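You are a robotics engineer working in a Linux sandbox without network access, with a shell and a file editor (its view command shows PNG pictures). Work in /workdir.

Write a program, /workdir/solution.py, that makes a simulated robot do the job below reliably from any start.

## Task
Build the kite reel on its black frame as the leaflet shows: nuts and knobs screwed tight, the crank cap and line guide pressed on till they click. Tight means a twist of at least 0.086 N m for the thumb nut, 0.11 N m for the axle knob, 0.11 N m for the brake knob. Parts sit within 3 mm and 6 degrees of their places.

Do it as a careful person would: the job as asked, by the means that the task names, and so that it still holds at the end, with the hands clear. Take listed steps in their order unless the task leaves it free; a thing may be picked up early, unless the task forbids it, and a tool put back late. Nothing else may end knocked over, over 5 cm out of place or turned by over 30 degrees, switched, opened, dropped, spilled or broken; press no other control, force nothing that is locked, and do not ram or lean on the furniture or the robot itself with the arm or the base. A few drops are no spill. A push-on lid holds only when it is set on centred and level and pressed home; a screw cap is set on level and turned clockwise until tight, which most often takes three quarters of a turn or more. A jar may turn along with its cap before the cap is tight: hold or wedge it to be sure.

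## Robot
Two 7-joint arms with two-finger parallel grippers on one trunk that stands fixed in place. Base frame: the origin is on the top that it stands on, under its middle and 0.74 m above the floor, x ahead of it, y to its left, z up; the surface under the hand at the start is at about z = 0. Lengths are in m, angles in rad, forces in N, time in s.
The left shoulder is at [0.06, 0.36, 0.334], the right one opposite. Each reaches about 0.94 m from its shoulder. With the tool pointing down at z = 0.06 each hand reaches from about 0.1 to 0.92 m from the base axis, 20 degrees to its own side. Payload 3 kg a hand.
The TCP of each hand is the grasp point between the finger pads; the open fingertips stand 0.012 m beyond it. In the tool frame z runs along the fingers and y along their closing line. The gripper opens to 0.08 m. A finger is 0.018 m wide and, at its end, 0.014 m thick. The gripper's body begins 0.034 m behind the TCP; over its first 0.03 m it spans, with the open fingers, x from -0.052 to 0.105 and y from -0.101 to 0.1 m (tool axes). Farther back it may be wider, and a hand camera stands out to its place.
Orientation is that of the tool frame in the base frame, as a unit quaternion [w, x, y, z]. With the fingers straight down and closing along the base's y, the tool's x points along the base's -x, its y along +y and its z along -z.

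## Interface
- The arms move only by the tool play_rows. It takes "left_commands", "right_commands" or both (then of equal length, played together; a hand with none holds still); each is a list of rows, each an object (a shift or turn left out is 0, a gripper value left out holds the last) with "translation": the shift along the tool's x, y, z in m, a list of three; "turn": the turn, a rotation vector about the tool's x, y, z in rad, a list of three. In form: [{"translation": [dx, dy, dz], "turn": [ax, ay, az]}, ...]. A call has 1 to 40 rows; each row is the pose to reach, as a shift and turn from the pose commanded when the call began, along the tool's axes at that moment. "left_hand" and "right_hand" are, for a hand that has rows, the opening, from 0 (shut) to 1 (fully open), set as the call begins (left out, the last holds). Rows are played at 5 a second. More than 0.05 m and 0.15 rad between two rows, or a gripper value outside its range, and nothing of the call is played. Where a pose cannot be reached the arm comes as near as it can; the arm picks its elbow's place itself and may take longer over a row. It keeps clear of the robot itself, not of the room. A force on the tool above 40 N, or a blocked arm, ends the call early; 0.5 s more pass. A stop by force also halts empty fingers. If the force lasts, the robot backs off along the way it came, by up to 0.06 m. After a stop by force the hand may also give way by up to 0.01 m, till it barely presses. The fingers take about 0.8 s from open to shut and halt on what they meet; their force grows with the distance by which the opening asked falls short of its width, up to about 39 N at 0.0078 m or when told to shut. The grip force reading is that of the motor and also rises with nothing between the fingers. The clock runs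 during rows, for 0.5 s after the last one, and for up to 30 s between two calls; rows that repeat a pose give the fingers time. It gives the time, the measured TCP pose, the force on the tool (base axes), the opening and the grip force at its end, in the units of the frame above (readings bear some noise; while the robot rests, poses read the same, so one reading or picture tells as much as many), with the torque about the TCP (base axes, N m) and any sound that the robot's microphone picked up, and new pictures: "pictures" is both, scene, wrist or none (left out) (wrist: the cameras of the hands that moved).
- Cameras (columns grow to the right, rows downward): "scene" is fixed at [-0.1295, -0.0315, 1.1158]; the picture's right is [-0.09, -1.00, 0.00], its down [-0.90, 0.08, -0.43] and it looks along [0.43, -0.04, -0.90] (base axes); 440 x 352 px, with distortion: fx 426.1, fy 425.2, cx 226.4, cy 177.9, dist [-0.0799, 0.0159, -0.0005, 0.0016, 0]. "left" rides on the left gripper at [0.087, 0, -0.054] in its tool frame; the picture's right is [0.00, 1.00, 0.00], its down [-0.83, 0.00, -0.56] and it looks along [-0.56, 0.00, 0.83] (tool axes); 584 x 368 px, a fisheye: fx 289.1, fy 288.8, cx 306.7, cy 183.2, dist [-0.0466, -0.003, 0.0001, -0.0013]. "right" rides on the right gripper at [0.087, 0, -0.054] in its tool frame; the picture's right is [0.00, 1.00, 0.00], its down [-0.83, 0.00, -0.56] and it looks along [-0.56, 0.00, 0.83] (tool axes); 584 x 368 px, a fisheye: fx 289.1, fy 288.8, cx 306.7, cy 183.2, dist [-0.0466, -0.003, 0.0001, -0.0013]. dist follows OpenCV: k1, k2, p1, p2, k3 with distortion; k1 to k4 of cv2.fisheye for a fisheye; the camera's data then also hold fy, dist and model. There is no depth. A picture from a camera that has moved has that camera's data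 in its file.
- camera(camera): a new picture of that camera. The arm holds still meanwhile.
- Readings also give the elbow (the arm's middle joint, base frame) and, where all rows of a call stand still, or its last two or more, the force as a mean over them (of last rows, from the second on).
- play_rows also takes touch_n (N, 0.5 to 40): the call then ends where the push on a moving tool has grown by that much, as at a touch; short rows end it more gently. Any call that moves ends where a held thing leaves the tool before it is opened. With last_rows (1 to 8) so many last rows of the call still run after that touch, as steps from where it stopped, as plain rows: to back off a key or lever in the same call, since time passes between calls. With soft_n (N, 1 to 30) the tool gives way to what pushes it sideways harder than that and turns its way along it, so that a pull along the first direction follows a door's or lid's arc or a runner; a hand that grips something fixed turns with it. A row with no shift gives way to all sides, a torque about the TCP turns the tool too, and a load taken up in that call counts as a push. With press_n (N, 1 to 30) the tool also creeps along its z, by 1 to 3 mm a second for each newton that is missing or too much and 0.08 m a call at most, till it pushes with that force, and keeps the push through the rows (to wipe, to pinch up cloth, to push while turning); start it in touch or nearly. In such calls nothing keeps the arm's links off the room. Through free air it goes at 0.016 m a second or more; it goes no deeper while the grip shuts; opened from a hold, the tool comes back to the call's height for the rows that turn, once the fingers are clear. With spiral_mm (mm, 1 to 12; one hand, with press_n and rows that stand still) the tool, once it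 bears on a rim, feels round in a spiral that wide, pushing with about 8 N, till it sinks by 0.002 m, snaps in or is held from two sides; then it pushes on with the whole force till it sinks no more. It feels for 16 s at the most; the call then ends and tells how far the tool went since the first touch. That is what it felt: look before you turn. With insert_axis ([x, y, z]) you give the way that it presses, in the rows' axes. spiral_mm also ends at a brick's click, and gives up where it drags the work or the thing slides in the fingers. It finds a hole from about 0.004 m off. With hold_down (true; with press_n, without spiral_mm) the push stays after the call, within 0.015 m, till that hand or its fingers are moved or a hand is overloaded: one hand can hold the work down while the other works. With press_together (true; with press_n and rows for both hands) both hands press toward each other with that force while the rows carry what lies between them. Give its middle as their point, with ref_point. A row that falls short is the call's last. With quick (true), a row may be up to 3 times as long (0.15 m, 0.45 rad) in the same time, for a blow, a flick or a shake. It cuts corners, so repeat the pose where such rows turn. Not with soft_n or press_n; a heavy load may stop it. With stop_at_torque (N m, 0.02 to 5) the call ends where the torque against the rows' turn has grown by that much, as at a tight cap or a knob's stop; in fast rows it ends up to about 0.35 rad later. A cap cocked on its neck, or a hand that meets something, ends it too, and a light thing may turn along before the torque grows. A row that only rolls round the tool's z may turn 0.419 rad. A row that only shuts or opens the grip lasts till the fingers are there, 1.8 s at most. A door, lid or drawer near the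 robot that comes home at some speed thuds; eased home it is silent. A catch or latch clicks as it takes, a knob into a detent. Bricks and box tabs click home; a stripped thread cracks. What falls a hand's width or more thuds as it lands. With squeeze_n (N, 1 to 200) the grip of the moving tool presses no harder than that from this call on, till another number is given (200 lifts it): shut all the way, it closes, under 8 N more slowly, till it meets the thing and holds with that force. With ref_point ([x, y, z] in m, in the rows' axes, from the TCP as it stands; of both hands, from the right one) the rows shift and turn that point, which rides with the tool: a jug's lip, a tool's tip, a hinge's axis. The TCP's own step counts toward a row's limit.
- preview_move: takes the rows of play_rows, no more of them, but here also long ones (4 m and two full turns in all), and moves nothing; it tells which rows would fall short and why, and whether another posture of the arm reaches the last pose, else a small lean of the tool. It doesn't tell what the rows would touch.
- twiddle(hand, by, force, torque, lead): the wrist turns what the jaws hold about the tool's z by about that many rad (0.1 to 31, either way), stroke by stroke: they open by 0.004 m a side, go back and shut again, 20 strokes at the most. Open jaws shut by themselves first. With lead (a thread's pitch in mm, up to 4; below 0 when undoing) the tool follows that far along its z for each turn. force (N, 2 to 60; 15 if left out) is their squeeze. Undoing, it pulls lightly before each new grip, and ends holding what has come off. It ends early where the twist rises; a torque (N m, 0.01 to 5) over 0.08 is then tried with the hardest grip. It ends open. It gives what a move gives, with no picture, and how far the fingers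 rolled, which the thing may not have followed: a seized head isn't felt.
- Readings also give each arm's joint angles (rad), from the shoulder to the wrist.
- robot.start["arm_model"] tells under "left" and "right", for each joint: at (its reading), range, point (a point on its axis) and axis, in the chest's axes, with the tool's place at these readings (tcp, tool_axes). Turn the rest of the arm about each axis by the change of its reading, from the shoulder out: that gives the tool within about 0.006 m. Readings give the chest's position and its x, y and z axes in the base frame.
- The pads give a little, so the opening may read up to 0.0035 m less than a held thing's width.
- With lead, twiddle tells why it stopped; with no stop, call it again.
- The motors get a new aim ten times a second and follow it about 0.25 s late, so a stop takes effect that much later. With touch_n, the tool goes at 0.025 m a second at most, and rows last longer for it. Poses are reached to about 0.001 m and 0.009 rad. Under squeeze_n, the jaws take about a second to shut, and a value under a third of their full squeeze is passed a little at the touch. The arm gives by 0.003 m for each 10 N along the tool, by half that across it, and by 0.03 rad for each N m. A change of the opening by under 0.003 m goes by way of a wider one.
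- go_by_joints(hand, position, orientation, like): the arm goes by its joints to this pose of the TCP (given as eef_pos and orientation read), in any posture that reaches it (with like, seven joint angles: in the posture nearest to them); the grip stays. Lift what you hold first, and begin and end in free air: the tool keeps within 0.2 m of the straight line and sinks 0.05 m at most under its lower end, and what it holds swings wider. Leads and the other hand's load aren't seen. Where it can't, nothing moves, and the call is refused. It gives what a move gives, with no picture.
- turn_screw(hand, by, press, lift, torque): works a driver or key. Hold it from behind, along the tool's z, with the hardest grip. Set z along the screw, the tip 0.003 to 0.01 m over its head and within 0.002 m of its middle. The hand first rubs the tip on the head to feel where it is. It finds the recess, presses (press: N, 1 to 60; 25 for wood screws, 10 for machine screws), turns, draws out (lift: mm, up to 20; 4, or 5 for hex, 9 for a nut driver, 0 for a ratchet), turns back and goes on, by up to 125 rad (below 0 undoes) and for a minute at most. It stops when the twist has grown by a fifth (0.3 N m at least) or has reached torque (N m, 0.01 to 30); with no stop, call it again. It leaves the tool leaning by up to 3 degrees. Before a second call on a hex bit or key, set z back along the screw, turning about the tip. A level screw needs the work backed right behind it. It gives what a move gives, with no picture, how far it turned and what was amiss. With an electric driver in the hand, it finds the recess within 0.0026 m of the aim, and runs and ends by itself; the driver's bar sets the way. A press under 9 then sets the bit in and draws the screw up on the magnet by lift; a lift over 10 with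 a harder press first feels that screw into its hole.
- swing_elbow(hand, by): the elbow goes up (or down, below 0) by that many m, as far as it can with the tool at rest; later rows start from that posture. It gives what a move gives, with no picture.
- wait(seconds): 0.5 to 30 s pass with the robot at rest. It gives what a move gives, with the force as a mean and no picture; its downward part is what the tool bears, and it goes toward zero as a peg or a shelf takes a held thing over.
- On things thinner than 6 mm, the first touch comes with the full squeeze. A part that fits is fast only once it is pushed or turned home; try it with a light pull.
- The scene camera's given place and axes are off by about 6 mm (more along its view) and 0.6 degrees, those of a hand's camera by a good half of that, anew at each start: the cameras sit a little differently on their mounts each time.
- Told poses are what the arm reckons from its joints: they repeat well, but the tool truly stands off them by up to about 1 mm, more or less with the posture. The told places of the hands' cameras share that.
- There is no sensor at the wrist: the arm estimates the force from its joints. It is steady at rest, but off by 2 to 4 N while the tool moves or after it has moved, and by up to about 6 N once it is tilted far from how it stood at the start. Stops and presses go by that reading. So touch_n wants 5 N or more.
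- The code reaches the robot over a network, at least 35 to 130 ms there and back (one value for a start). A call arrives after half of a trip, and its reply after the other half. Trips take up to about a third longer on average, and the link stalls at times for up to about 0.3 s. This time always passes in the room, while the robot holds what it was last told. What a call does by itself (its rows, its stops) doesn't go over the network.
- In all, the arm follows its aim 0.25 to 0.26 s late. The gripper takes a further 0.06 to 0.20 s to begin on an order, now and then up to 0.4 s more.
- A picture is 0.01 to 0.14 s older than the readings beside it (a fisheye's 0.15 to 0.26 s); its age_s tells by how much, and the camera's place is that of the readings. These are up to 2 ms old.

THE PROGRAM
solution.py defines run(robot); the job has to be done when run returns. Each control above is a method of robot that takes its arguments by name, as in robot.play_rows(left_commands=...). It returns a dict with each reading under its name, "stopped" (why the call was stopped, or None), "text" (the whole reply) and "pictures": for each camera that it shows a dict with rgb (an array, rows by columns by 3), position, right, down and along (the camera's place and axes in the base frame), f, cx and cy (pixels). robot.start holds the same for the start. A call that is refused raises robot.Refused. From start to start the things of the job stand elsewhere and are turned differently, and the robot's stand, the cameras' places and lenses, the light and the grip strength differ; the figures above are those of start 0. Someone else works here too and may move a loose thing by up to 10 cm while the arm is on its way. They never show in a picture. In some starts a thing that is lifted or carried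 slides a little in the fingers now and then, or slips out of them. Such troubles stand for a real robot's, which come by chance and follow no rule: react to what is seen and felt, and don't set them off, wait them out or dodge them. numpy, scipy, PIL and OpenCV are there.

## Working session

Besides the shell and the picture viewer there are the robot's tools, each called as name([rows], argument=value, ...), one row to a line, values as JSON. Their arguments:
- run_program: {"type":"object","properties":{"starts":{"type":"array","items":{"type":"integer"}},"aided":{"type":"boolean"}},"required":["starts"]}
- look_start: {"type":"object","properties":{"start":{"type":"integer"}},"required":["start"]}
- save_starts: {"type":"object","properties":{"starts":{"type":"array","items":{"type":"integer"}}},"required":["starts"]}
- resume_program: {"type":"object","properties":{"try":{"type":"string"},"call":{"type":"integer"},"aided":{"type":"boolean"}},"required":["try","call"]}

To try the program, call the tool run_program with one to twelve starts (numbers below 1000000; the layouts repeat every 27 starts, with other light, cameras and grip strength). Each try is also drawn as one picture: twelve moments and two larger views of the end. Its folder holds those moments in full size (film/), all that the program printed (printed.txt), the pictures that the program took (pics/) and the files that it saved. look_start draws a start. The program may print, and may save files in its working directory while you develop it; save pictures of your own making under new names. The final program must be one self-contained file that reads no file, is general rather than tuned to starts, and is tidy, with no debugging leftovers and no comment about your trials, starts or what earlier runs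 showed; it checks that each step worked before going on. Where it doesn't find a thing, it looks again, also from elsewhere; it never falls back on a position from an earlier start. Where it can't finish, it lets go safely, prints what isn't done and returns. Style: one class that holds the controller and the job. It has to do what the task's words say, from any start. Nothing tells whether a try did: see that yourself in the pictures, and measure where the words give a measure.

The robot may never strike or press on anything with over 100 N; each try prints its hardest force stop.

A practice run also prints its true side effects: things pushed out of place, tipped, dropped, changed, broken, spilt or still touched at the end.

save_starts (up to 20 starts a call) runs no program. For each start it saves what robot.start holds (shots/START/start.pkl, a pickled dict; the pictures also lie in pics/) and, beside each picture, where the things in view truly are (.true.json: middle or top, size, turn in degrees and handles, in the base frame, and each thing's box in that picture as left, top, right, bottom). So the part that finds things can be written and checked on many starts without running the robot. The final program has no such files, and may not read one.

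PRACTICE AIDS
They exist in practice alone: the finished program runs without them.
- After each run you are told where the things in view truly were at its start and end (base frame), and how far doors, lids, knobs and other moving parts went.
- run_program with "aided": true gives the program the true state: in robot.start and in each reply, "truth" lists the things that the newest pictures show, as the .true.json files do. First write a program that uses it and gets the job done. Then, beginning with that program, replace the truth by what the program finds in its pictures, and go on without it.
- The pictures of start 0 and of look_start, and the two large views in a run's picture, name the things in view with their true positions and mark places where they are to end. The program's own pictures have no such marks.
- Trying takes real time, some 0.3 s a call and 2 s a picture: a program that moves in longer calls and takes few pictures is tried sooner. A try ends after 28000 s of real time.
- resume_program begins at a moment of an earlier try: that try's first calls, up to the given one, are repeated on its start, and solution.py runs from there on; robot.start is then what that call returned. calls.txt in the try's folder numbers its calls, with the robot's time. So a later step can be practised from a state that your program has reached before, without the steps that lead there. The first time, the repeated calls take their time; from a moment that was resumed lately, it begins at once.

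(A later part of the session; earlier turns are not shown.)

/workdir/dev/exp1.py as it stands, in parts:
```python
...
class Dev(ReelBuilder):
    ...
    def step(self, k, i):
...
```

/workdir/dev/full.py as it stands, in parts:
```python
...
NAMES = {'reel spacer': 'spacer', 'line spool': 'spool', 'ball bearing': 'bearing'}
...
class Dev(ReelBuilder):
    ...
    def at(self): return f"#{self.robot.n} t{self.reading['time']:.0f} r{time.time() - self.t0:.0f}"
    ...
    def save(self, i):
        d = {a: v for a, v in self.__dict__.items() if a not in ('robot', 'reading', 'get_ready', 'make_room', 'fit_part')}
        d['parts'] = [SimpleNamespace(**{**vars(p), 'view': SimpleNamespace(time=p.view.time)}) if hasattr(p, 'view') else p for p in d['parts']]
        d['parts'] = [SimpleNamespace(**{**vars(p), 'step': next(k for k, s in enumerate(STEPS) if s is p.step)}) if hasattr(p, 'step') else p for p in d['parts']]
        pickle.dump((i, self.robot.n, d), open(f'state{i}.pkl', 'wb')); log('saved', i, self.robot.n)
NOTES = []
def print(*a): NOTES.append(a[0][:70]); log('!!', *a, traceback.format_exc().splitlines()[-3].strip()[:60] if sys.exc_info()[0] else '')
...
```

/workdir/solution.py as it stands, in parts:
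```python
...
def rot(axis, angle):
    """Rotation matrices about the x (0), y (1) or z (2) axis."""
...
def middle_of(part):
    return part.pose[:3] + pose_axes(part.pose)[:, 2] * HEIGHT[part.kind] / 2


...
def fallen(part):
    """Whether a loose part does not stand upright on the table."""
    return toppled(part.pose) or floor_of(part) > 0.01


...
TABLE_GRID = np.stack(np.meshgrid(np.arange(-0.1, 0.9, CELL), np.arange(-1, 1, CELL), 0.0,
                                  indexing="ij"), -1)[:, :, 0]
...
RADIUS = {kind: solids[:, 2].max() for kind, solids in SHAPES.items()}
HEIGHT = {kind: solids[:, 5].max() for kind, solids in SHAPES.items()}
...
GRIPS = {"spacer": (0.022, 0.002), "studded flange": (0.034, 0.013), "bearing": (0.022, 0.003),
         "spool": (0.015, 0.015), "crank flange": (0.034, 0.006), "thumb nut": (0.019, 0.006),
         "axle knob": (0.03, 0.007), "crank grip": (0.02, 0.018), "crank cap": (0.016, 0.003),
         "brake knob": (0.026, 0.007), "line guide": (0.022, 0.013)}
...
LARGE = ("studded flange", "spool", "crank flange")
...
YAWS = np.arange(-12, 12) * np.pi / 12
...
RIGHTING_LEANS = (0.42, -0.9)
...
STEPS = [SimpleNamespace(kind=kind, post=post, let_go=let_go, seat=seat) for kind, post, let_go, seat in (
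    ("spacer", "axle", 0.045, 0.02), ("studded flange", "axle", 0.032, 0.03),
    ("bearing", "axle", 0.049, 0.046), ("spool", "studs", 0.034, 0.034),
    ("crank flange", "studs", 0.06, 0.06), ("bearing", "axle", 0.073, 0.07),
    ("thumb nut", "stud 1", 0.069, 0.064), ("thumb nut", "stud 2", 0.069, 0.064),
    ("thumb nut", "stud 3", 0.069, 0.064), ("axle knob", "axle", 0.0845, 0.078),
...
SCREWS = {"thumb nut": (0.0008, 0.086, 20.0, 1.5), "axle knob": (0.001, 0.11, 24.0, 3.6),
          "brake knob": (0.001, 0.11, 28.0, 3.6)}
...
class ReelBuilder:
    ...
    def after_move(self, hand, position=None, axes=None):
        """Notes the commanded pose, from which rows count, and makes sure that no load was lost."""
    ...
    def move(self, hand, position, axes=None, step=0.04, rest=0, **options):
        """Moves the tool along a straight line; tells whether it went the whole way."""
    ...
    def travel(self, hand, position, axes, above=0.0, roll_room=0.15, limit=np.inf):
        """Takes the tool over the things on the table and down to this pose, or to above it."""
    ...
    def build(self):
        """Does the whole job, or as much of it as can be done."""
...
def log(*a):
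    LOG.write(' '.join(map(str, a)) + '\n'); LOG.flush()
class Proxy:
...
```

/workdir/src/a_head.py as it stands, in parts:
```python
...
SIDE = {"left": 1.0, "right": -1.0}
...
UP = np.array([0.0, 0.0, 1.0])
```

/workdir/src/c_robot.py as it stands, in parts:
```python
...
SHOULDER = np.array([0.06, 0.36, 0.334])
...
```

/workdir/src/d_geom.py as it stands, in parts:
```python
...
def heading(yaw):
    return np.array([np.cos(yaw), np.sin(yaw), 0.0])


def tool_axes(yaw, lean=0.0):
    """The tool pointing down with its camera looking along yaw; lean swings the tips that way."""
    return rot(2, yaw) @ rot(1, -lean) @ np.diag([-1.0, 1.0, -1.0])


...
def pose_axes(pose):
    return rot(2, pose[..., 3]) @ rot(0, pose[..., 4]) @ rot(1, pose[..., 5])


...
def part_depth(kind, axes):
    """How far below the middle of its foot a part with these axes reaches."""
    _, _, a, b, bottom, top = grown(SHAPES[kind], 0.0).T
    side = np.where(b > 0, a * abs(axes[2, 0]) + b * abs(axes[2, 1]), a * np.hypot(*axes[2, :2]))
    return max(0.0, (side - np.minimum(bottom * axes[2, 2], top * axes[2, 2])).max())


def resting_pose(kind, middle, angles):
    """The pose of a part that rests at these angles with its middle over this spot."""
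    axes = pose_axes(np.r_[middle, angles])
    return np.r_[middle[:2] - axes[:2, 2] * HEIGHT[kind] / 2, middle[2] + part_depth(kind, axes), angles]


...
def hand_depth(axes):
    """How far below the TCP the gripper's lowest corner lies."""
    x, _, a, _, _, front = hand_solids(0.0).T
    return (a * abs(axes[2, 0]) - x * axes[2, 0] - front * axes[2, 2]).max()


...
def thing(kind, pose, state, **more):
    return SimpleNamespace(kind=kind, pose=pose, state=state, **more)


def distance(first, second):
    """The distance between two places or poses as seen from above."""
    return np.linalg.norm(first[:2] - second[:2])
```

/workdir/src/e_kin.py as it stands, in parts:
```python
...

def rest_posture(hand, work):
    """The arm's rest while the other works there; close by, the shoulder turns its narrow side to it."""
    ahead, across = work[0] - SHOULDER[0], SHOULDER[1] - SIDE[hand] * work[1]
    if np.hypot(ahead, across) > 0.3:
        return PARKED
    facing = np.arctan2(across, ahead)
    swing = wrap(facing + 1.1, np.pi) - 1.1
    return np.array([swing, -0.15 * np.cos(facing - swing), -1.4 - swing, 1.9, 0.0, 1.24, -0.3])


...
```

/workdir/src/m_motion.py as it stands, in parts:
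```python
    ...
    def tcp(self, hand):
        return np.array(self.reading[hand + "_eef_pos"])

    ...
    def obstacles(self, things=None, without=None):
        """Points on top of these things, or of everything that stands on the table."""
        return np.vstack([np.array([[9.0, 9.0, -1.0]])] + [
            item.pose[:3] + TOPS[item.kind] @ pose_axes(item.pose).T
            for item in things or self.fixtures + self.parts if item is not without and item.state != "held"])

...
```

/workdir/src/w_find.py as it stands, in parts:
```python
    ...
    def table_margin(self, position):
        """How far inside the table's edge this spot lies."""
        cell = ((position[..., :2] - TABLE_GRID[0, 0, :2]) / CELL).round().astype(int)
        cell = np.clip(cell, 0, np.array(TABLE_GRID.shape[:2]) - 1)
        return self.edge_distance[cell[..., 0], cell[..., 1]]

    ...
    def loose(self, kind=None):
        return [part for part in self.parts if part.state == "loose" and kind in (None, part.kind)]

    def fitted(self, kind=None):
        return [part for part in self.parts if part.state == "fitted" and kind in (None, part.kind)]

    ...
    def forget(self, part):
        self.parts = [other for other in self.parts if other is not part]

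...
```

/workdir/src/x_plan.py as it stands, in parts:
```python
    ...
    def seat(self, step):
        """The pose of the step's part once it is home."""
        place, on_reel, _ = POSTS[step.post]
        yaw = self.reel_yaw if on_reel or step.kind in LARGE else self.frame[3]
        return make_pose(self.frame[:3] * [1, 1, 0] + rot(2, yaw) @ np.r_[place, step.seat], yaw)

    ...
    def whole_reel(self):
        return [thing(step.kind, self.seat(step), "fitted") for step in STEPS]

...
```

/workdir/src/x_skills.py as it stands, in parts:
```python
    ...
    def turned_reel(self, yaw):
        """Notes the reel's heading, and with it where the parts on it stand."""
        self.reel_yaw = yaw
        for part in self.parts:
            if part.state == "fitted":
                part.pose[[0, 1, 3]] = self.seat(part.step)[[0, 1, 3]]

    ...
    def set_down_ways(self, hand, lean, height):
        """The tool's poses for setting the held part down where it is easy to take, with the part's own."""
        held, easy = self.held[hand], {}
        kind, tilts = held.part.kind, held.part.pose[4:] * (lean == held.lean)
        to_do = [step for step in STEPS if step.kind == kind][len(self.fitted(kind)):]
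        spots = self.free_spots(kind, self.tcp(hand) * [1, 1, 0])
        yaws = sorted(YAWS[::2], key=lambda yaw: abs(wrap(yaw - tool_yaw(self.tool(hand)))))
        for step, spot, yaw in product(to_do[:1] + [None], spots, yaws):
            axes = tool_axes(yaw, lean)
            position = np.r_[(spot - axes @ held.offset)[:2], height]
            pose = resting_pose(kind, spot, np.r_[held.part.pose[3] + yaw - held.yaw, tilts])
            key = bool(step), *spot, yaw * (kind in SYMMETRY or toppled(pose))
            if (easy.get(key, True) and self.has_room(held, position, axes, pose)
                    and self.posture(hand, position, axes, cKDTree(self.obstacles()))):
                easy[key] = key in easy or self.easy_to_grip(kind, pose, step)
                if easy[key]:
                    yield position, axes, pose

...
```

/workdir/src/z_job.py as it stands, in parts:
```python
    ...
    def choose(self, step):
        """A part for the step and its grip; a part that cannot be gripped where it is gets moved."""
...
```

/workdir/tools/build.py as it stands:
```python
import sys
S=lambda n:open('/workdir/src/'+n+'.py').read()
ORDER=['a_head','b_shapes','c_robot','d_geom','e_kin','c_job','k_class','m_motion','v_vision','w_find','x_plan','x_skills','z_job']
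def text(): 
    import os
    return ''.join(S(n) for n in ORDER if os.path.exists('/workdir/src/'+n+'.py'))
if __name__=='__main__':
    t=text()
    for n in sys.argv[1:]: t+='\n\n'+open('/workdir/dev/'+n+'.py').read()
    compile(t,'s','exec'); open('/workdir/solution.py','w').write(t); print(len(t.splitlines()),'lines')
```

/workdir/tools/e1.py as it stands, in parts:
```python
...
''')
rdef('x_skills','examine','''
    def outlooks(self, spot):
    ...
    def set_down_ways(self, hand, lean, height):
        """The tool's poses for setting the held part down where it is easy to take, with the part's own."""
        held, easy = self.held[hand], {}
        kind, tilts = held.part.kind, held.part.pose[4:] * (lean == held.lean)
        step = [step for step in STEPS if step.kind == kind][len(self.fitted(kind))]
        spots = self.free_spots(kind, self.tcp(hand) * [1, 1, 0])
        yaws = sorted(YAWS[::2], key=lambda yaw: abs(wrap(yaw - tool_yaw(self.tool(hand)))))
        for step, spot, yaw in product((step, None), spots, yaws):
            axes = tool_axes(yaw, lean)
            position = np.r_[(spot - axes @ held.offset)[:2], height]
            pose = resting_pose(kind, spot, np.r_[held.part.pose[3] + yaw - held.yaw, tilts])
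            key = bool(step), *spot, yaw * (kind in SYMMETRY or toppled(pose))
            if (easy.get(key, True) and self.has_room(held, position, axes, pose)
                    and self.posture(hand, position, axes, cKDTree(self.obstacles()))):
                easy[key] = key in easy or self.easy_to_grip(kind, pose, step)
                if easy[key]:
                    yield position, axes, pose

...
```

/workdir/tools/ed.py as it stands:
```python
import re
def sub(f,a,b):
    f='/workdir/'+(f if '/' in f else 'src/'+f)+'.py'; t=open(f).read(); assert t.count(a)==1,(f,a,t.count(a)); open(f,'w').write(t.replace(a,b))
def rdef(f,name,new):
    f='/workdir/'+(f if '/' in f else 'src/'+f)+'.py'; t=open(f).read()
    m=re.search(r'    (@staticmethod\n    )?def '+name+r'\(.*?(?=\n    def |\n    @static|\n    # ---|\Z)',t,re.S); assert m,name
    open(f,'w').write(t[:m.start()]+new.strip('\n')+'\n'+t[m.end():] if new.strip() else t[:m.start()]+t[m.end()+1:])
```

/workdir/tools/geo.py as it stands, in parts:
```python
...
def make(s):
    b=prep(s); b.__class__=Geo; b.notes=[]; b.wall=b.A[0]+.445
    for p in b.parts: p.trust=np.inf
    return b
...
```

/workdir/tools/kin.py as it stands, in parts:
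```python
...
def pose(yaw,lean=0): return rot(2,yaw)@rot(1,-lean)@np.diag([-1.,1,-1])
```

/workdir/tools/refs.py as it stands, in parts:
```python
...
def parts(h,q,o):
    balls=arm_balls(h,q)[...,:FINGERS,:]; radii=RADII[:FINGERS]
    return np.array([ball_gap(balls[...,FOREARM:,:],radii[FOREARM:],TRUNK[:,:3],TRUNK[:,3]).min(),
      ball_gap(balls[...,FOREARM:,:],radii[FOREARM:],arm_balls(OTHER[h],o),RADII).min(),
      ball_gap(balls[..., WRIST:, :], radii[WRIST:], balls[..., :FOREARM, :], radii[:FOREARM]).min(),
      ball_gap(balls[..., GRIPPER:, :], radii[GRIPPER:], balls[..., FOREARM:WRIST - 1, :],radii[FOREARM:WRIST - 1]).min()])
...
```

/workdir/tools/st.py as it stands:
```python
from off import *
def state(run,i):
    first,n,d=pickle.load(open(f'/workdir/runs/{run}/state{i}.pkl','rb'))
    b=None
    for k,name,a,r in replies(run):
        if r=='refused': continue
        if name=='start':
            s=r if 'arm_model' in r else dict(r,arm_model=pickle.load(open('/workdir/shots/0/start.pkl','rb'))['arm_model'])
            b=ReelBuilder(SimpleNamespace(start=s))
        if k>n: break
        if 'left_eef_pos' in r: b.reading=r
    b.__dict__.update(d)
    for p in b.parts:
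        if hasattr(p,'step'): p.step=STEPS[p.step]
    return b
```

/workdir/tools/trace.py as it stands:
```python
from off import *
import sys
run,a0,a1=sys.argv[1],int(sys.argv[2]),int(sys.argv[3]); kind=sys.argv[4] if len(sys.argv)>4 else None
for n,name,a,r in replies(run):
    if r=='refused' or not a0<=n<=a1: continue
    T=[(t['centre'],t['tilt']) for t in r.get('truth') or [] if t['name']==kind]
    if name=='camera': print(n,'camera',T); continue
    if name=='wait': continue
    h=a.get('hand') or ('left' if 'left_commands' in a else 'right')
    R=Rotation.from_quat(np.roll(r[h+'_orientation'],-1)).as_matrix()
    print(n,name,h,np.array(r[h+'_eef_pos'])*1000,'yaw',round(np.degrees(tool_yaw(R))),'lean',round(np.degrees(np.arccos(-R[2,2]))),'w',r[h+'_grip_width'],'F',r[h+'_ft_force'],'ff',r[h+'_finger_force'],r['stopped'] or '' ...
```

```bash
cd /workdir/tools; cat > e2.py <<'E'
from ed import *
rdef('x_plan','free_spots','''
    def free_spots(self, kind, hand, post):
        """Places on the table where the hand can leave a part that is to go to this post, the best first."""
        points = self.obstacles(self.fixtures + self.parts + self.whole_reel())
        spots = TABLE_GRID[::5, ::5].reshape(-1, 3)
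        gaps = np.minimum(cKDTree(points[:, :2]).query(spots[:, :2])[0], self.table_margin(spots) - 0.03)
        gaps -= RADIUS[kind]
        bases = np.minimum(*(shoulder_distance(side, spots) for side in SIDE))
        usable = (gaps > 0.035) & (bases > 0.22 + RADIUS[kind]) & (spots[:, 0] > 0.17)
        strains = strain(hand, spots) + np.minimum(*(strain(side, spots) + strain(side, post) for side in SIDE))
        costs = (np.linalg.norm(spots - self.frame[:3], axis=1) + np.linalg.norm(spots - self.tcp(hand), axis=1)
                 - 6 * np.minimum(gaps, 0.07) + 12 * strains)
        chosen = []
        for spot in spots[usable][np.argsort(costs[usable])]:
            if len(chosen) < 60 and all(distance(spot, other) > 0.035 for other in chosen):
                chosen.append(spot)
        return chosen
''')
sub('e_kin','''def rest_posture(''','''def shoulder_distance(hand, places):
    return np.hypot(places[..., 0] - SHOULDER[0], places[..., 1] - SIDE[hand] * SHOULDER[1])


def strain(hand, places):
    """How far these places lie outside the ring in which the hand easily points down at the table."""
    return np.maximum(np.abs(shoulder_distance(hand, places) - 0.56) - 0.19, 0)


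def rest_posture(''')
sub('x_skills','''        to_do = [step for step in STEPS if step.kind == kind][len(self.fitted(kind)):]
        spots = self.free_spots(kind, self.tcp(hand) * [1, 1, 0])
''','''        step = [step for step in STEPS if step.kind == kind][len(self.fitted(kind)) % COUNT[kind]]
        spots = self.free_spots(kind, hand, self.seat(step))
''')
sub('x_skills','product(to_do[:1] + [None], spots, yaws)','product((step, None), spots, yaws)')
E
python3 e2.py; export OMP_NUM_THREADS=1; (python3 geo.py 5 14 26 13 2 > ../view/g0.txt 2>&1 &  python3 geo.py 10 9 18 25 23 > ../view/g1.txt 2>&1; wait); cat ../view/g0.txt ../view/g1.txt | cut -c1-520
```

```text
5 [0.34 0.24] crank grip(0.41,0.21)r+0.00 c0.1 ->(0.42,0.16) thumb nut(0.46,0.25)r+0.00 c0.1 ->(0.48,0.18) crank cap(0.41,0.27)r+0.00 c0.1 ->(0.22,0.04) spacer(0.23,0.52)l-0.50 c2.5 ->(0.48,0.12) dear studded flange(0.36,0.45)l+0.00 c6.9 line guide(0.39,0.60)l+0.00 c0.1 ->(0.44,0.10) [38s]
14 [0.28 0.19] bearing(0.21,0.11)r+0.00 c1.2 ->(0.18,0.06) crank grip(0.20,0.15)r+0.00 c0.0 ->(0.20,0.00) crank cap(0.36,0.29)r+0.00 c0.4 ->(0.30,0.36) studded flange(0.21,0.49)l-0.50 c6.0 ->(0.48,-0.18) crank flange(0.14,-0.21)l+0.00 c0.7 ->(0.46,-0.20) axle knob(0.30,-0.20)l+0.00 c0.1 ->(0.40,0.02) [37s]
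26 [0.34 0.24] bearing(0.27,0.40)r-0.35 c2.7 ->(0.22,0.10) crank grip(0.40,0.22)r+0.00 c0.1 ->(0.44,0.04) thumb nut(0.41,0.17)r+0.00 c0.3 ->(0.42,0.10) dear studded flange(0.41,0.48)l+0.00 c4.7 bearing(0.20,0.48)l-0.70 c3.1 ->(0.22,0.02) crank cap(0.11,0.67)l-0.20 c1.6 ->(0.44,0.10) [51s]
13 [ 0.34 -0.16] line guide(0.44,-0.09)l-0.35 c2.0 ->(0.24,0.04) brake knob(0.12,-0.46)r-1.00 c4.0 ->(0.34,0.06) [36s]
2 [ 0.34 -0.16] bearing(0.27,-0.19)l+0.00 c0.0 ->(0.20,-0.14) crank cap(0.26,-0.12)l+0.00 c1.2 ->(0.42,0.00) crank cap(0.26,-0.13)l+0.00 c1.1 ->(0.24,0.02) crank flange(0.34,-0.45)l+0.42 c1.8 ->(0.36,0.14) dear brake knob(0.31,-0.61)r+0.00 c4.3 line guide(0.08,-0.06)l-0.80 c4.2 ->(0.18,-0.16) [47s]
10 [ 0.28 -0.11] thumb nut(0.10,-0.05)l+0.35 c2.4 ->(0.40,-0.02) thumb nut(0.38,-0.10)r+0.00 c0.1 ->(0.42,-0.24) crank flange(0.32,-0.43)l+0.20 c0.9 ->(0.36,0.12) bearing(0.17,-0.56)r-0.60 c2.7 ->(0.42,-0.30) axle knob(0.18,-0.30)l+0.35 c2.6 ->(0.40,-0.26) brake knob(0.44,-0.67)r+0.00 c0.0 ->(0.42,-0.26) [70s]
9 [0.34 0.14] line guide(0.41,0.11)r+0.00 c1.5 ->(0.44,-0.02) studded flange(0.19,0.53)l-0.50 c5.6 ->(0.58,0.60) crank cap(0.24,0.39)r-0.50 c2.5 ->(0.30,0.34) [34s]
18 [ 0.23 -0.01] bearing(0.13,-0.07)l+0.00 c0.6 ->(0.36,0.14) bearing(0.17,-0.09)l+0.00 c2.0 ->(0.34,-0.22) crank grip(0.18,-0.01)l+0.00 c0.4 ->(0.34,0.06) crank cap(0.14,0.03)r+0.00 c0.9 ->(0.18,0.16) spacer(0.07,0.24)r+0.35 c2.9 ->(0.42,0.28) spool(0.22,0.43)r-0.50 c2.7 ->(0.34,0.32) thumb nut(0.05,-0.24)l+0.35 c2.0 ->(0.30,-0.30) (no axle knob) line guide(0.03,0.15)r-0.35 c3.1 ->(0.24,0.20) [86s]
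25 [ 0.34 -0.06] thumb nut(0.40,-0.16)l+0.00 c0.7 ->(0.46,-0.20) axle knob(0.41,-0.11)l+0.00 c0.1 ->(0.46,-0.12) line guide(0.46,0.01)l+0.00 c0.1 ->(0.46,0.08) spool(0.23,0.44)r-0.60 c3.1 ->(0.30,0.20) bearing(0.34,-0.40)l+0.20 c0.9 ->(0.44,-0.28) thumb nut(0.25,-0.43)l+0.20 c1.5 ->(0.46,-0.22) thumb nut(0.18,-0.54)r-0.60 c2.8 ->(0.46,-0.22) [63s]
23 [0.34 0.14] dear spacer(0.33,0.48)l+0.00 c4.1 crank grip(0.23,0.48)l-0.60 c2.8 ->(0.44,0.28) crank cap(0.23,0.42)l-0.70 c3.1 ->(0.24,0.04) line guide(0.27,-0.03)r+0.00 c0.3 ->(0.22,0.00) [42s]
```

```bash
cd /workdir/tools; cat > mc.py <<'E'
from geo import *
rng=np.random.default_rng(int(sys.argv[1])); N=int(sys.argv[2]); only=sys.argv[3:] 
bad=0
for k in range(N):
    s=int(rng.integers(27)); b=make(s); i=int(rng.integers(14))
    if only: i=int(rng.choice([int(o) for o in only]))
    for st in STEPS[:i]:
        if st.kind=="brake knob": b.turned_reel(np.pi)
        P=b.loose(st.kind)
        if P: b.forget(P[0])
        b.parts.append(thing(st.kind,b.seat(st),'fitted',step=st))
    if i>=12: b.turned_reel(np.pi)
    st=STEPS[i]; P=b.loose(st.kind)
    if not P: continue
    for p in P[1:]: b.forget(p)
    p=P[0]; tree=cKDTree(b.obstacles(without=p)[:,:2])
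    for _ in range(200):
        c=p.pose[:3]+rng.uniform(.07,.1)*heading(rng.uniform(0,6.28))
        R=0.021 if p.kind in TALL else RADIUS[p.kind]
        if tree.query(c[:2])[0]>R+.01 and min(shoulder_distance(h,c) for h in SIDE)>R+.1 and np.hypot(*c[:2])>R+.06 and b.table_margin(c)>.04: break
    else: continue
    ang=(rng.uniform(-3.14,3.14),np.pi/2,0.) if p.kind in TALL else (p.pose[3],0.,0.)
    if p.kind=='line guide' and rng.random()<.5: ang=(ang[0],0.,np.pi/2)
    p.pose=resting_pose(p.kind,c,ang); b.missing=lambda kind:False; b.dropped.add(p.kind); t0=time.time()
    try: b.choose(st); r='ok'
    except (RuntimeError,LookupError) as e: r=f'FAIL {e}'; bad+=1
    if r!='ok' or len(b.notes)>2: print(s,i,p.kind,c[:2],np.degrees(ang).round(),'frame',b.A[:2],' '.join(b.notes),r,f'[{time.time()-t0:.0f}s]',flush=True)
print('bad',bad,'of',N)
E
export OMP_NUM_THREADS=1; (timeout 560 python3 mc.py 1 80 > ../view/g0.txt 2>&1 &  timeout 560 python3 mc.py 2 50 10 13 > ../view/g1.txt 2>&1; wait); cat ../view/g0.txt ../view/g1.txt | cut -c1-330
```

```text
0 10 crank grip [ 0.17 -0.06] [173.  90.   0.] frame [ 0.34 -0.06] crank grip(0.16,-0.07)l+0.00 c3.3 ->(0.17,-0.15) crank grip(0.17,-0.15)l+0.42 c1.5T ->(0.18,-0.16) ok [14s]
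20 13 line guide [0.02 0.19] [-80.   0.  90.] frame [ 0.34 -0.16] line guide(0.01,0.21)r+0.00 c5.5 ->(0.16,0.05) line guide(0.16,0.05)l+0.42 c0.6T ->(0.28,0.04) ok [5s]
8 13 line guide [0.45 0.06] [44. 90.  0.] frame [0.34 0.14]  FAIL no hand can grip the line guide [5s]
19 7 thumb nut [ 0.43 -0.02] [14.  0.  0.] frame [ 0.34 -0.01]  FAIL no hand can grip the thumb nut [67s]
7 6 thumb nut [ 0.46 -0.12] [69.  0.  0.] frame [ 0.34 -0.11] line guide(0.46,-0.05)l-0.20 c1.5 ->(0.42,0.08) FAIL no hand can grip the thumb nut [109s]
18 10 crank grip [ 0.09 -0.02] [-152.   90.    0.] frame [ 0.23 -0.01]  FAIL no hand can grip the crank grip [45s]
25 10 crank grip [ 0.13 -0.13] [-46.  90.   0.] frame [ 0.34 -0.06] crank grip(0.14,-0.12)l+0.00 c2.9 ->(0.19,-0.09) crank grip(0.19,-0.09)l+0.42 c3.2T ->(0.20,-0.12) ok [6s]
21 10 crank grip [ 0.18 -0.02] [-168.   90.    0.] frame [0.34 0.04] crank grip(0.18,-0.03)l+0.00 c3.3 ->(0.22,-0.06) crank grip(0.22,-0.06)l+0.42 c2.4T ->(0.18,-0.16) ok [15s]
25 13 line guide [ 0.46 -0.07] [-156.    0.   90.] frame [ 0.34 -0.06] line guide(0.48,-0.07)r-0.35 c3.7 ->(0.48,-0.25) line guide(0.48,-0.25)l+0.42 c0.6T ->(0.44,0.10) ok [39s]
8 10 crank grip [0.1 0.1] [22. 90.  0.] frame [0.34 0.14] crank grip(0.10,0.12)r+0.20 c4.1 ->(0.19,0.13) crank grip(0.19,0.13)l+0.42 c2.6T ->(0.22,0.02) ok [6s]
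7 13 line guide [0.41 0.02] [ 4. 90.  0.] frame [ 0.34 -0.11] line guide(0.41,0.03)l+0.00 c3.2 ->(0.44,0.08) line guide(0.44,0.08)r+0.42 c0.8T ->(0.42,0.08) ok [5s]
11 13 line guide [ 0.48 -0.07] [-10.  90.   0.] frame [ 0.34 -0.06]  FAIL no hand can grip the line guide [6s]
18 10 crank grip [0.1  0.03] [ 6. 90.  0.] frame [ 0.23 -0.01]  FAIL no hand can grip the crank grip [49s]
2 13 line guide [ 0.   -0.12] [119.   0.  90.] frame [ 0.34 -0.16] line guide(0.01,-0.14)l+0.20 c4.4 ->(0.19,-0.14) line guide(0.19,-0.14)r+0.42 c2.6T ->(0.28,0.04) ok [8s]
2 13 line guide [0.09 0.03] [-144.    0.   90.] frame [ 0.34 -0.16] line guide(0.11,0.04)r+0.42 c5.6 ->(0.18,0.02) line guide(0.18,0.02)r+0.42 c1.5T ->(0.28,0.04) ok [9s]
9 13 line guide [0.44 0.17] [-115.   90.    0.] frame [0.34 0.14]  FAIL no hand can grip the line guide [7s]
4 10 crank grip [ 0.25 -0.16] [27. 90.  0.] frame [ 0.34 -0.06] crank grip(0.24,-0.14)l+0.00 c3.4 ->(0.17,-0.15) crank grip(0.17,-0.15)l+0.42 c1.5T ->(0.22,-0.16) ok [10s]
0 13 line guide [ 0.2  -0.18] [20.  0. 90.] frame [ 0.34 -0.06] line guide(0.18,-0.19)l+0.00 c2.6 ->(0.21,-0.10) line guide(0.21,-0.10)l+0.42 c3.4T ->(0.44,0.10) ok [11s]
25 13 line guide [0.5  0.06] [-104.    0.   90.] frame [ 0.34 -0.06] line guide(0.51,0.08)l+0.20 c3.6 ->(0.42,0.16) line guide(0.42,0.16)r+0.42 c0.9T ->(0.44,0.10) ok [6s]
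20 10 crank grip [ 0.44 -0.14] [-161.   90.    0.] frame [ 0.34 -0.16] crank grip(0.45,-0.16)r-0.35 c4.8 ->(0.43,0.01) crank grip(0.43,0.01)l+0.42 c1.4T ->(0.40,0.04) ok [14s]
16 13 line guide [0.14 0.25] [-88.  90.   0.] frame [0.28 0.09] line guide(0.16,0.25)r+0.35 c4.5 ->(0.30,0.28) line guide(0.30,0.28)r+0.42 c3.2T ->(0.40,-0.12) ok [11s]
1 13 line guide [ 0.48 -0.14] [17. 90.  0.] frame [ 0.34 -0.06] line guide(0.47,-0.12)l+0.00 c2.6 ->(0.44,-0.18) line guide(0.44,-0.18)r+0.42 c1.8T ->(0.46,-0.28) ok [6s]
12 10 crank grip [ 0.08 -0.04] [168.  90.   0.] frame [0.34 0.04] crank grip(0.07,-0.06)l-1.00 c7.3 ->(0.45,-0.15) crank grip(0.45,-0.15)r-0.90 c0.9T ->(0.46,-0.16) ok [19s]
21 10 crank grip [ 0.23 -0.05] [-111.   90.    0.] frame [0.34 0.04] crank grip(0.25,-0.05)l-0.35 c4.0 ->(0.23,-0.09) crank grip(0.23,-0.09)l+0.42 c3.5T ->(0.18,-0.16) ok [20s]
23 13 line guide [ 0.19 -0.02] [115.   0.  90.] frame [0.34 0.14] line guide(0.20,-0.03)l+0.00 c2.6 ->(0.23,-0.04) line guide(0.23,-0.04)r-0.90 c2.3T ->(0.22,0.00) ok [7s]
25 13 line guide [0.5  0.07] [-39.  90.   0.] frame [ 0.34 -0.06]  FAIL no hand can grip the line guide [2s]
0 13 line guide [ 0.22 -0.03] [-28.   0.  90.] frame [ 0.34 -0.06] line guide(0.21,-0.02)l+0.20 c4.0 ->(0.19,-0.08) line guide(0.19,-0.08)l+0.42 c3.2T ->(0.44,0.10) ok [17s]
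19 13 line guide [ 0.24 -0.09] [ 6. 90.  0.] frame [ 0.34 -0.01] line guide(0.24,-0.07)l+0.20 c3.8 ->(0.20,-0.06) line guide(0.20,-0.06)l+0.42 c2.2T ->(0.22,-0.12) ok [5s]
2 13 line guide [ 0.14 -0.12] [-140.    0.   90.] frame [ 0.34 -0.16] line guide(0.16,-0.11)l+0.00 c2.9 ->(0.19,-0.18) line guide(0.19,-0.18)l+0.42 c2.2T ->(0.28,0.04) ok [4s]
26 13 line guide [0.1 0.2] [-115.   90.    0.] frame [0.34 0.24] line guide(0.12,0.19)r-0.35 c4.7 ->(0.22,0.17) line guide(0.22,0.17)r+0.42 c3.0T ->(0.22,0.14) ok [3s]
9 13 line guide [0.46 0.19] [-125.    0.   90.] frame [0.34 0.14]  FAIL no hand can grip the line guide [6s]
7 13 line guide [0.47 0.04] [-156.    0.   90.] frame [ 0.34 -0.11] line guide(0.48,0.04)r+0.20 c4.2 ->(0.44,0.08) line guide(0.44,0.08)l+0.42 c1.0T ->(0.42,0.08) ok [5s]
26 10 crank grip [0.44 0.28] [-164.   90.    0.] frame [0.34 0.24] crank grip(0.44,0.26)l-0.50 c5.4 ->(0.45,0.07) crank grip(0.45,0.07)r+0.42 c1.4T ->(0.44,0.02) ok [20s]
13 13 line guide [ 0.44 -0.01] [-123.    0.   90.] frame [ 0.34 -0.16] line guide(0.45,0.00)l+0.20 c4.2 ->(0.40,0.06) line guide(0.40,0.06)r+0.42 c1.9T ->(0.40,0.04) ok [5s]
22 13 line guide [0.16 0.22] [-29.   0.  90.] frame [0.34 0.14] line guide(0.14,0.23)r+0.00 c3.3 ->(0.19,0.12) line guide(0.19,0.12)l+0.42 c2.4T ->(0.44,-0.04) ok [8s]
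26 13 line guide [0.2  0.28] [-172.    0.   90.] frame [0.34 0.24] line guide(0.21,0.28)r-0.20 c4.9 ->(0.22,0.17) line guide(0.22,0.17)r+0.42 c3.7T ->(0.18,0.16) ok [6s]
10 10 crank grip [0.06 0.24] [160.  90.   0.] frame [ 0.28 -0.11]  FAIL no hand can grip the crank grip [2s]
5 10 crank grip [0.49 0.25] [-68.  90.   0.] frame [0.34 0.24]  FAIL no hand can grip the crank grip [53s]
9 13 line guide [0.46 0.16] [113.  90.   0.] frame [0.34 0.14]  FAIL no hand can grip the line guide [6s]
2 10 crank grip [ 0.23 -0.24] [151.  90.   0.] frame [ 0.34 -0.16] crank grip(0.22,-0.25)l+0.20 c6.0 ->(0.19,-0.13) crank grip(0.19,-0.13)r+0.42 c2.6T ->(0.28,0.04) ok [14s]
17 13 line guide [0.45 0.  ] [-160.    0.   90.] frame [0.34 0.04] line guide(0.47,0.01)r-0.35 c4.2 ->(0.48,-0.13) line guide(0.48,-0.13)l+0.42 c1.7T ->(0.50,-0.22) ok [20s]
2 10 crank grip [ 0.1  -0.24] [-128.   90.    0.] frame [ 0.34 -0.16] crank grip(0.11,-0.25)l+0.35 c4.9 ->(0.29,0.03) crank grip(0.29,0.03)r+0.42 c2.8T ->(0.28,0.04) ok [13s]
4 10 crank grip [ 0.26 -0.13] [78. 90.  0.] frame [ 0.34 -0.06] crank grip(0.24,-0.13)l-0.90 c9.8 ->(0.19,-0.17) crank grip(0.19,-0.17)l+0.42 c2.1T ->(0.22,-0.16) ok [10s]
20 10 crank grip [0.46 0.02] [143.  90.   0.] frame [ 0.34 -0.16] crank grip(0.45,0.01)l-0.50 c6.2 ->(0.41,0.03) crank grip(0.41,0.03)r-0.90 c1.0T ->(0.40,0.04) ok [9s]
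21 10 crank grip [0.19 0.1 ] [176.  90.   0.] frame [0.34 0.04] crank grip(0.19,0.08)r+0.00 c2.8 ->(0.19,0.07) crank grip(0.19,0.07)l+0.42 c3.1T ->(0.24,-0.04) ok [13s]
bad 8 of 50
```

```bash
cd /workdir/tools; cat > e2.py <<'E'
from ed import *
rdef('x_plan','toppled_holds','''
    @staticmethod
    def toppled_holds(part, lean):
        """Holds on a toppled part; some that lean toward its top let the hand tip it up."""
        own, length = pose_axes(part.pose), HEIGHT[part.kind]
        along, across = np.arctan2(own[1, 2], own[0, 2]), GRIPS[part.kind][0] / (1 + abs(own[2, 0]))
        tipping = -np.sign(lean) * np.pi / 2 * (lean in RIGHTING_LEANS)
        if own[2, 2] < -0.7:
            ways = [(yaw, 2 * RADIUS[part.kind], 0.37, 0.0, tipping) for yaw in part.pose[3] + np.pi / 2
                    + (np.array([0, np.pi]) if part.kind == "line guide" else YAWS)]
        else:
            ways = [(along + skew, length * abs(np.sin(skew)) + across * abs(np.cos(skew)), 0.5,
                     2 * abs(np.sin(2 * skew)), 0.0) for skew in YAWS]
            ways += [(along + np.pi * (lean > 0), across, 0.63, 0.0, tipping)] if tipping else []
        for yaw, width, share, cost, tipping in ways:
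            axes, waist = tool_axes(yaw, lean), share * length * own[:, 2]
            lack = hand_depth(axes) - waist[2] - part_depth(part.kind, own)
            if tipping:
                yield axes, waist - axes[:, 2] * max(0.004, (lack + 0.0015) / np.cos(lean)), width, cost, tipping
            else:
                yield axes, waist + max(0.004, lack + 0.003) * UP, width, cost + 2.5 + 3 * abs(lean), 0.0
''')
E
python3 e2.py; sed -i "s/if r!='ok' or len(b.notes)>2/if r!='ok' or len(b.notes)>4/" mc.py; export OMP_NUM_THREADS=1; (timeout 570 python3 mc.py 3 30 10 13 > ../view/g0.txt 2>&1 &  timeout 570 python3 mc.py 2 50 10 13 > ../view/g1.txt 2>&1; wait); cat ../view/g0.txt ../view/g1.txt | cut -c1-330
```

```text
8 13 line guide [0.46 0.05] [58. 90.  0.] frame [0.34 0.14]  FAIL no hand can grip the line guide [27s]
25 13 line guide [ 0.45 -0.07] [80.  0. 90.] frame [ 0.34 -0.06] line guide(0.45,-0.09)l-0.50 c4.9 ->(0.44,0.04) line guide(0.44,0.04)r+0.00 c2.8 ->(0.45,0.08) line guide(0.45,0.08)r-0.90 c1.9T ->(0.44,0.10) ok [32s]
11 13 line guide [ 0.48 -0.07] [-10.  90.   0.] frame [ 0.34 -0.06]  FAIL no hand can grip the line guide [31s]
18 10 crank grip [0.1  0.03] [ 6. 90.  0.] frame [ 0.23 -0.01]  FAIL no hand can grip the crank grip [66s]
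```

```bash
cd /workdir; cat > dev/exp4.py <<'E'
# practice of the recovery: parts are let go on purpose on their way; screwing is left out
class Drops(Dev):
    def pick(self, part, plan):
        kind = part.kind; self.plot = None
        super().pick(part, plan)
        key = self.step_no
        if plan.placing is not None and key not in self.done_drops:
            self.done_drops.add(key)
            if self.rng.random() < (0.4 if kind in LARGE else 0.8):
                where = self.rng.choice(['here', 'way', 'post'], p=[.3, .35, .35]); tilt = kind not in LARGE and self.rng.random() < 0.55
                hand = plan.hand; post = self.seat(STEPS[key])[:3]; here = self.tcp(hand)
                if where != 'here':
                    share = 1.0 if where == 'post' else self.rng.uniform(.3, .8)
                    goal = np.r_[(here + share * (post - here))[:2] + self.rng.normal(0, .008, 2), 0.17]
                    self.travel(hand, goal, plan.placing)
                axes = self.aim[hand][1]
                if tilt: self.move(hand, self.aim[hand][0], axes @ rot(1, 0.0) @ rot(1, self.rng.choice([-.7, .6])))
                self.held[hand], held = None, self.held[hand]
                self.move(hand, self.aim[hand][0] + 0.02 * heading(self.rng.uniform(0, 6.3)), step=0.01, rest=1, **{hand + '_hand': 0.9})
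                self.move(hand, self.aim[hand][0], axes, rest=3, **{hand + '_hand': 0.0}); self.held[hand] = held
                log('DROP', kind, where, tilt, self.tcp(hand), self.at())
                self.after_move(hand)
    def recover(self):
        super().recover()
    def examine(self, part):
        log(' examine', part.kind, middle_of(part) * 1000, np.degrees(part.pose[3:]).round(), self.at()); super().examine(part)
    def screw_tight(self, part, pose): pass
    def inspect(self, part):
        if part.kind in SCREWS and part.pose[2] == part.step.seat: part.pose[2] = part.step.let_go; return part.pose * [1, 1, 0, 1, 1, 1]
        return super().inspect(part)
    def persist(self, action, *a):
        try: return super().persist(action, *a)
        except LookupError as e:
            if not a or a[0].kind in LARGE + ('spacer', 'crank grip'): raise
            step = a[0]; T = self.robot.camera(camera='scene').get('truth') or []
            log('SKIP', step.kind, e, [(t['centre'], t['yaw'], t['tilt']) for t in T + self.truth if NAMES.get(t['name'], t['name']) == step.kind]); NOTES.append('skip ' + step.kind)
            self.setbacks = 0; self.recover()
            for p in self.loose(step.kind):
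                if fallen(p): p.kind, p.state = p.kind, 'lost'
            if not any(p.step is step for p in self.fitted()): self.parts.append(thing(step.kind, self.seat(step), 'fitted', step=step, fast=True))
            self.dropped.discard(step.kind); self.surveys = 1
def run(robot):
    b = Drops(Proxy(robot)); b.t0 = time.time(); b.setbacks = 0; b.truth = []; b.step_no = -1
    b.rng = np.random.default_rng(int(1e4 * abs(robot.start['left_eef_pos'][0]))); b.done_drops = set()
    try:
        b.build(); sys.stdout.write(f'ended at step {b.step_no} {b.at()} {[n for n in NOTES if "skip" in n or "Giv" in n]}\n')
    except Exception as e:
        log(traceback.format_exc()); sys.stdout.write(f'FAILED step {b.step_no} {e!r} {b.at()}\n')
E
sed -i "s/if a not in ('robot', 'reading', /if a not in ('robot', 'reading', 'rng', /" dev/full.py
python3 tools/build.py proxy full exp4; python3 -m pyflakes solution.py 2>/dev/null | head
```

```text
2050 lines
```

```bash
cd /workdir; wc -l solution.py src/*; cat dev/conf.py; cat dev/exp4.py; ls runs | tail -8
```

```text
  2050 solution.py
    19 src/a_head.py
    33 src/b_shapes.py
    67 src/c_job.py
    32 src/c_robot.py
   189 src/d_geom.py
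    82 src/e_kin.py
    21 src/k_class.py
   215 src/m_motion.py
   149 src/v_vision.py
   236 src/w_find.py
   149 src/x_plan.py
   417 src/x_skills.py
   268 src/z_job.py
  3927 total
RESUME, MAX_SETBACKS = None, 7
# practice of the recovery: parts are let go on purpose on their way; screwing is left out
class Drops(Dev):
    def pick(self, part, plan):
        kind = part.kind; self.plot = None
        super().pick(part, plan)
        key = self.step_no
        if plan.placing is not None and key not in self.done_drops:
            self.done_drops.add(key)
            if self.rng.random() < (0.4 if kind in LARGE else 0.8):
                where = self.rng.choice(['here', 'way', 'post'], p=[.3, .35, .35]); tilt = kind not in LARGE and self.rng.random() < 0.55
                hand = plan.hand; post = self.seat(STEPS[key])[:3]; here = self.tcp(hand)
                if where != 'here':
                    share = 1.0 if where == 'post' else self.rng.uniform(.3, .8)
                    goal = np.r_[(here + share * (post - here))[:2] + self.rng.normal(0, .008, 2), 0.17]
                    self.travel(hand, goal, plan.placing)
                axes = self.aim[hand][1]
                if tilt: self.move(hand, self.aim[hand][0], axes @ rot(1, 0.0) @ rot(1, self.rng.choice([-.7, .6])))
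                self.held[hand], held = None, self.held[hand]
                self.move(hand, self.aim[hand][0] + 0.02 * heading(self.rng.uniform(0, 6.3)), step=0.01, rest=1, **{hand + '_hand': 0.9})
                self.move(hand, self.aim[hand][0], axes, rest=3, **{hand + '_hand': 0.0}); self.held[hand] = held
                log('DROP', kind, where, tilt, self.tcp(hand), self.at())
                self.after_move(hand)
    def recover(self):
        super().recover()
    def examine(self, part):
        log(' examine', part.kind, middle_of(part) * 1000, np.degrees(part.pose[3:]).round(), self.at()); super().examine(part)
    def screw_tight(self, part, pose): pass
    def inspect(self, part):
        if part.kind in SCREWS and part.pose[2] == part.step.seat: part.pose[2] = part.step.let_go; return part.pose * [1, 1, 0, 1, 1, 1]
        return super().inspect(part)
    def persist(self, action, *a):
        try: return super().persist(action, *a)
        except LookupError as e:
            if not a or a[0].kind in LARGE + ('spacer', 'crank grip'): raise
            step = a[0]; T = self.robot.camera(camera='scene').get('truth') or []
            log('SKIP', step.kind, e, [(t['centre'], t['yaw'], t['tilt']) for t in T + self.truth if NAMES.get(t['name'], t['name']) == step.kind]); NOTES.append('skip ' + step.kind)
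            self.setbacks = 0; self.recover()
            for p in self.loose(step.kind):
                if fallen(p): p.kind, p.state = p.kind, 'lost'
            if not any(p.step is step for p in self.fitted()): self.parts.append(thing(step.kind, self.seat(step), 'fitted', step=step, fast=True))
            self.dropped.discard(step.kind); self.surveys = 1
def run(robot):
    b = Drops(Proxy(robot)); b.t0 = time.time(); b.setbacks = 0; b.truth = []; b.step_no = -1
    b.rng = np.random.default_rng(int(1e4 * abs(robot.start['left_eef_pos'][0]))); b.done_drops = set()
    try:
        b.build(); sys.stdout.write(f'ended at step {b.step_no} {b.at()} {[n for n in NOTES if "skip" in n or "Giv" in n]}\n')
    except Exception as e:
        log(traceback.format_exc()); sys.stdout.write(f'FAILED step {b.step_no} {e!r} {b.at()}\n')
030_start1
030_start14
030_start15
030_start24
031_start108
031_start118
031_start126
031_start128
```

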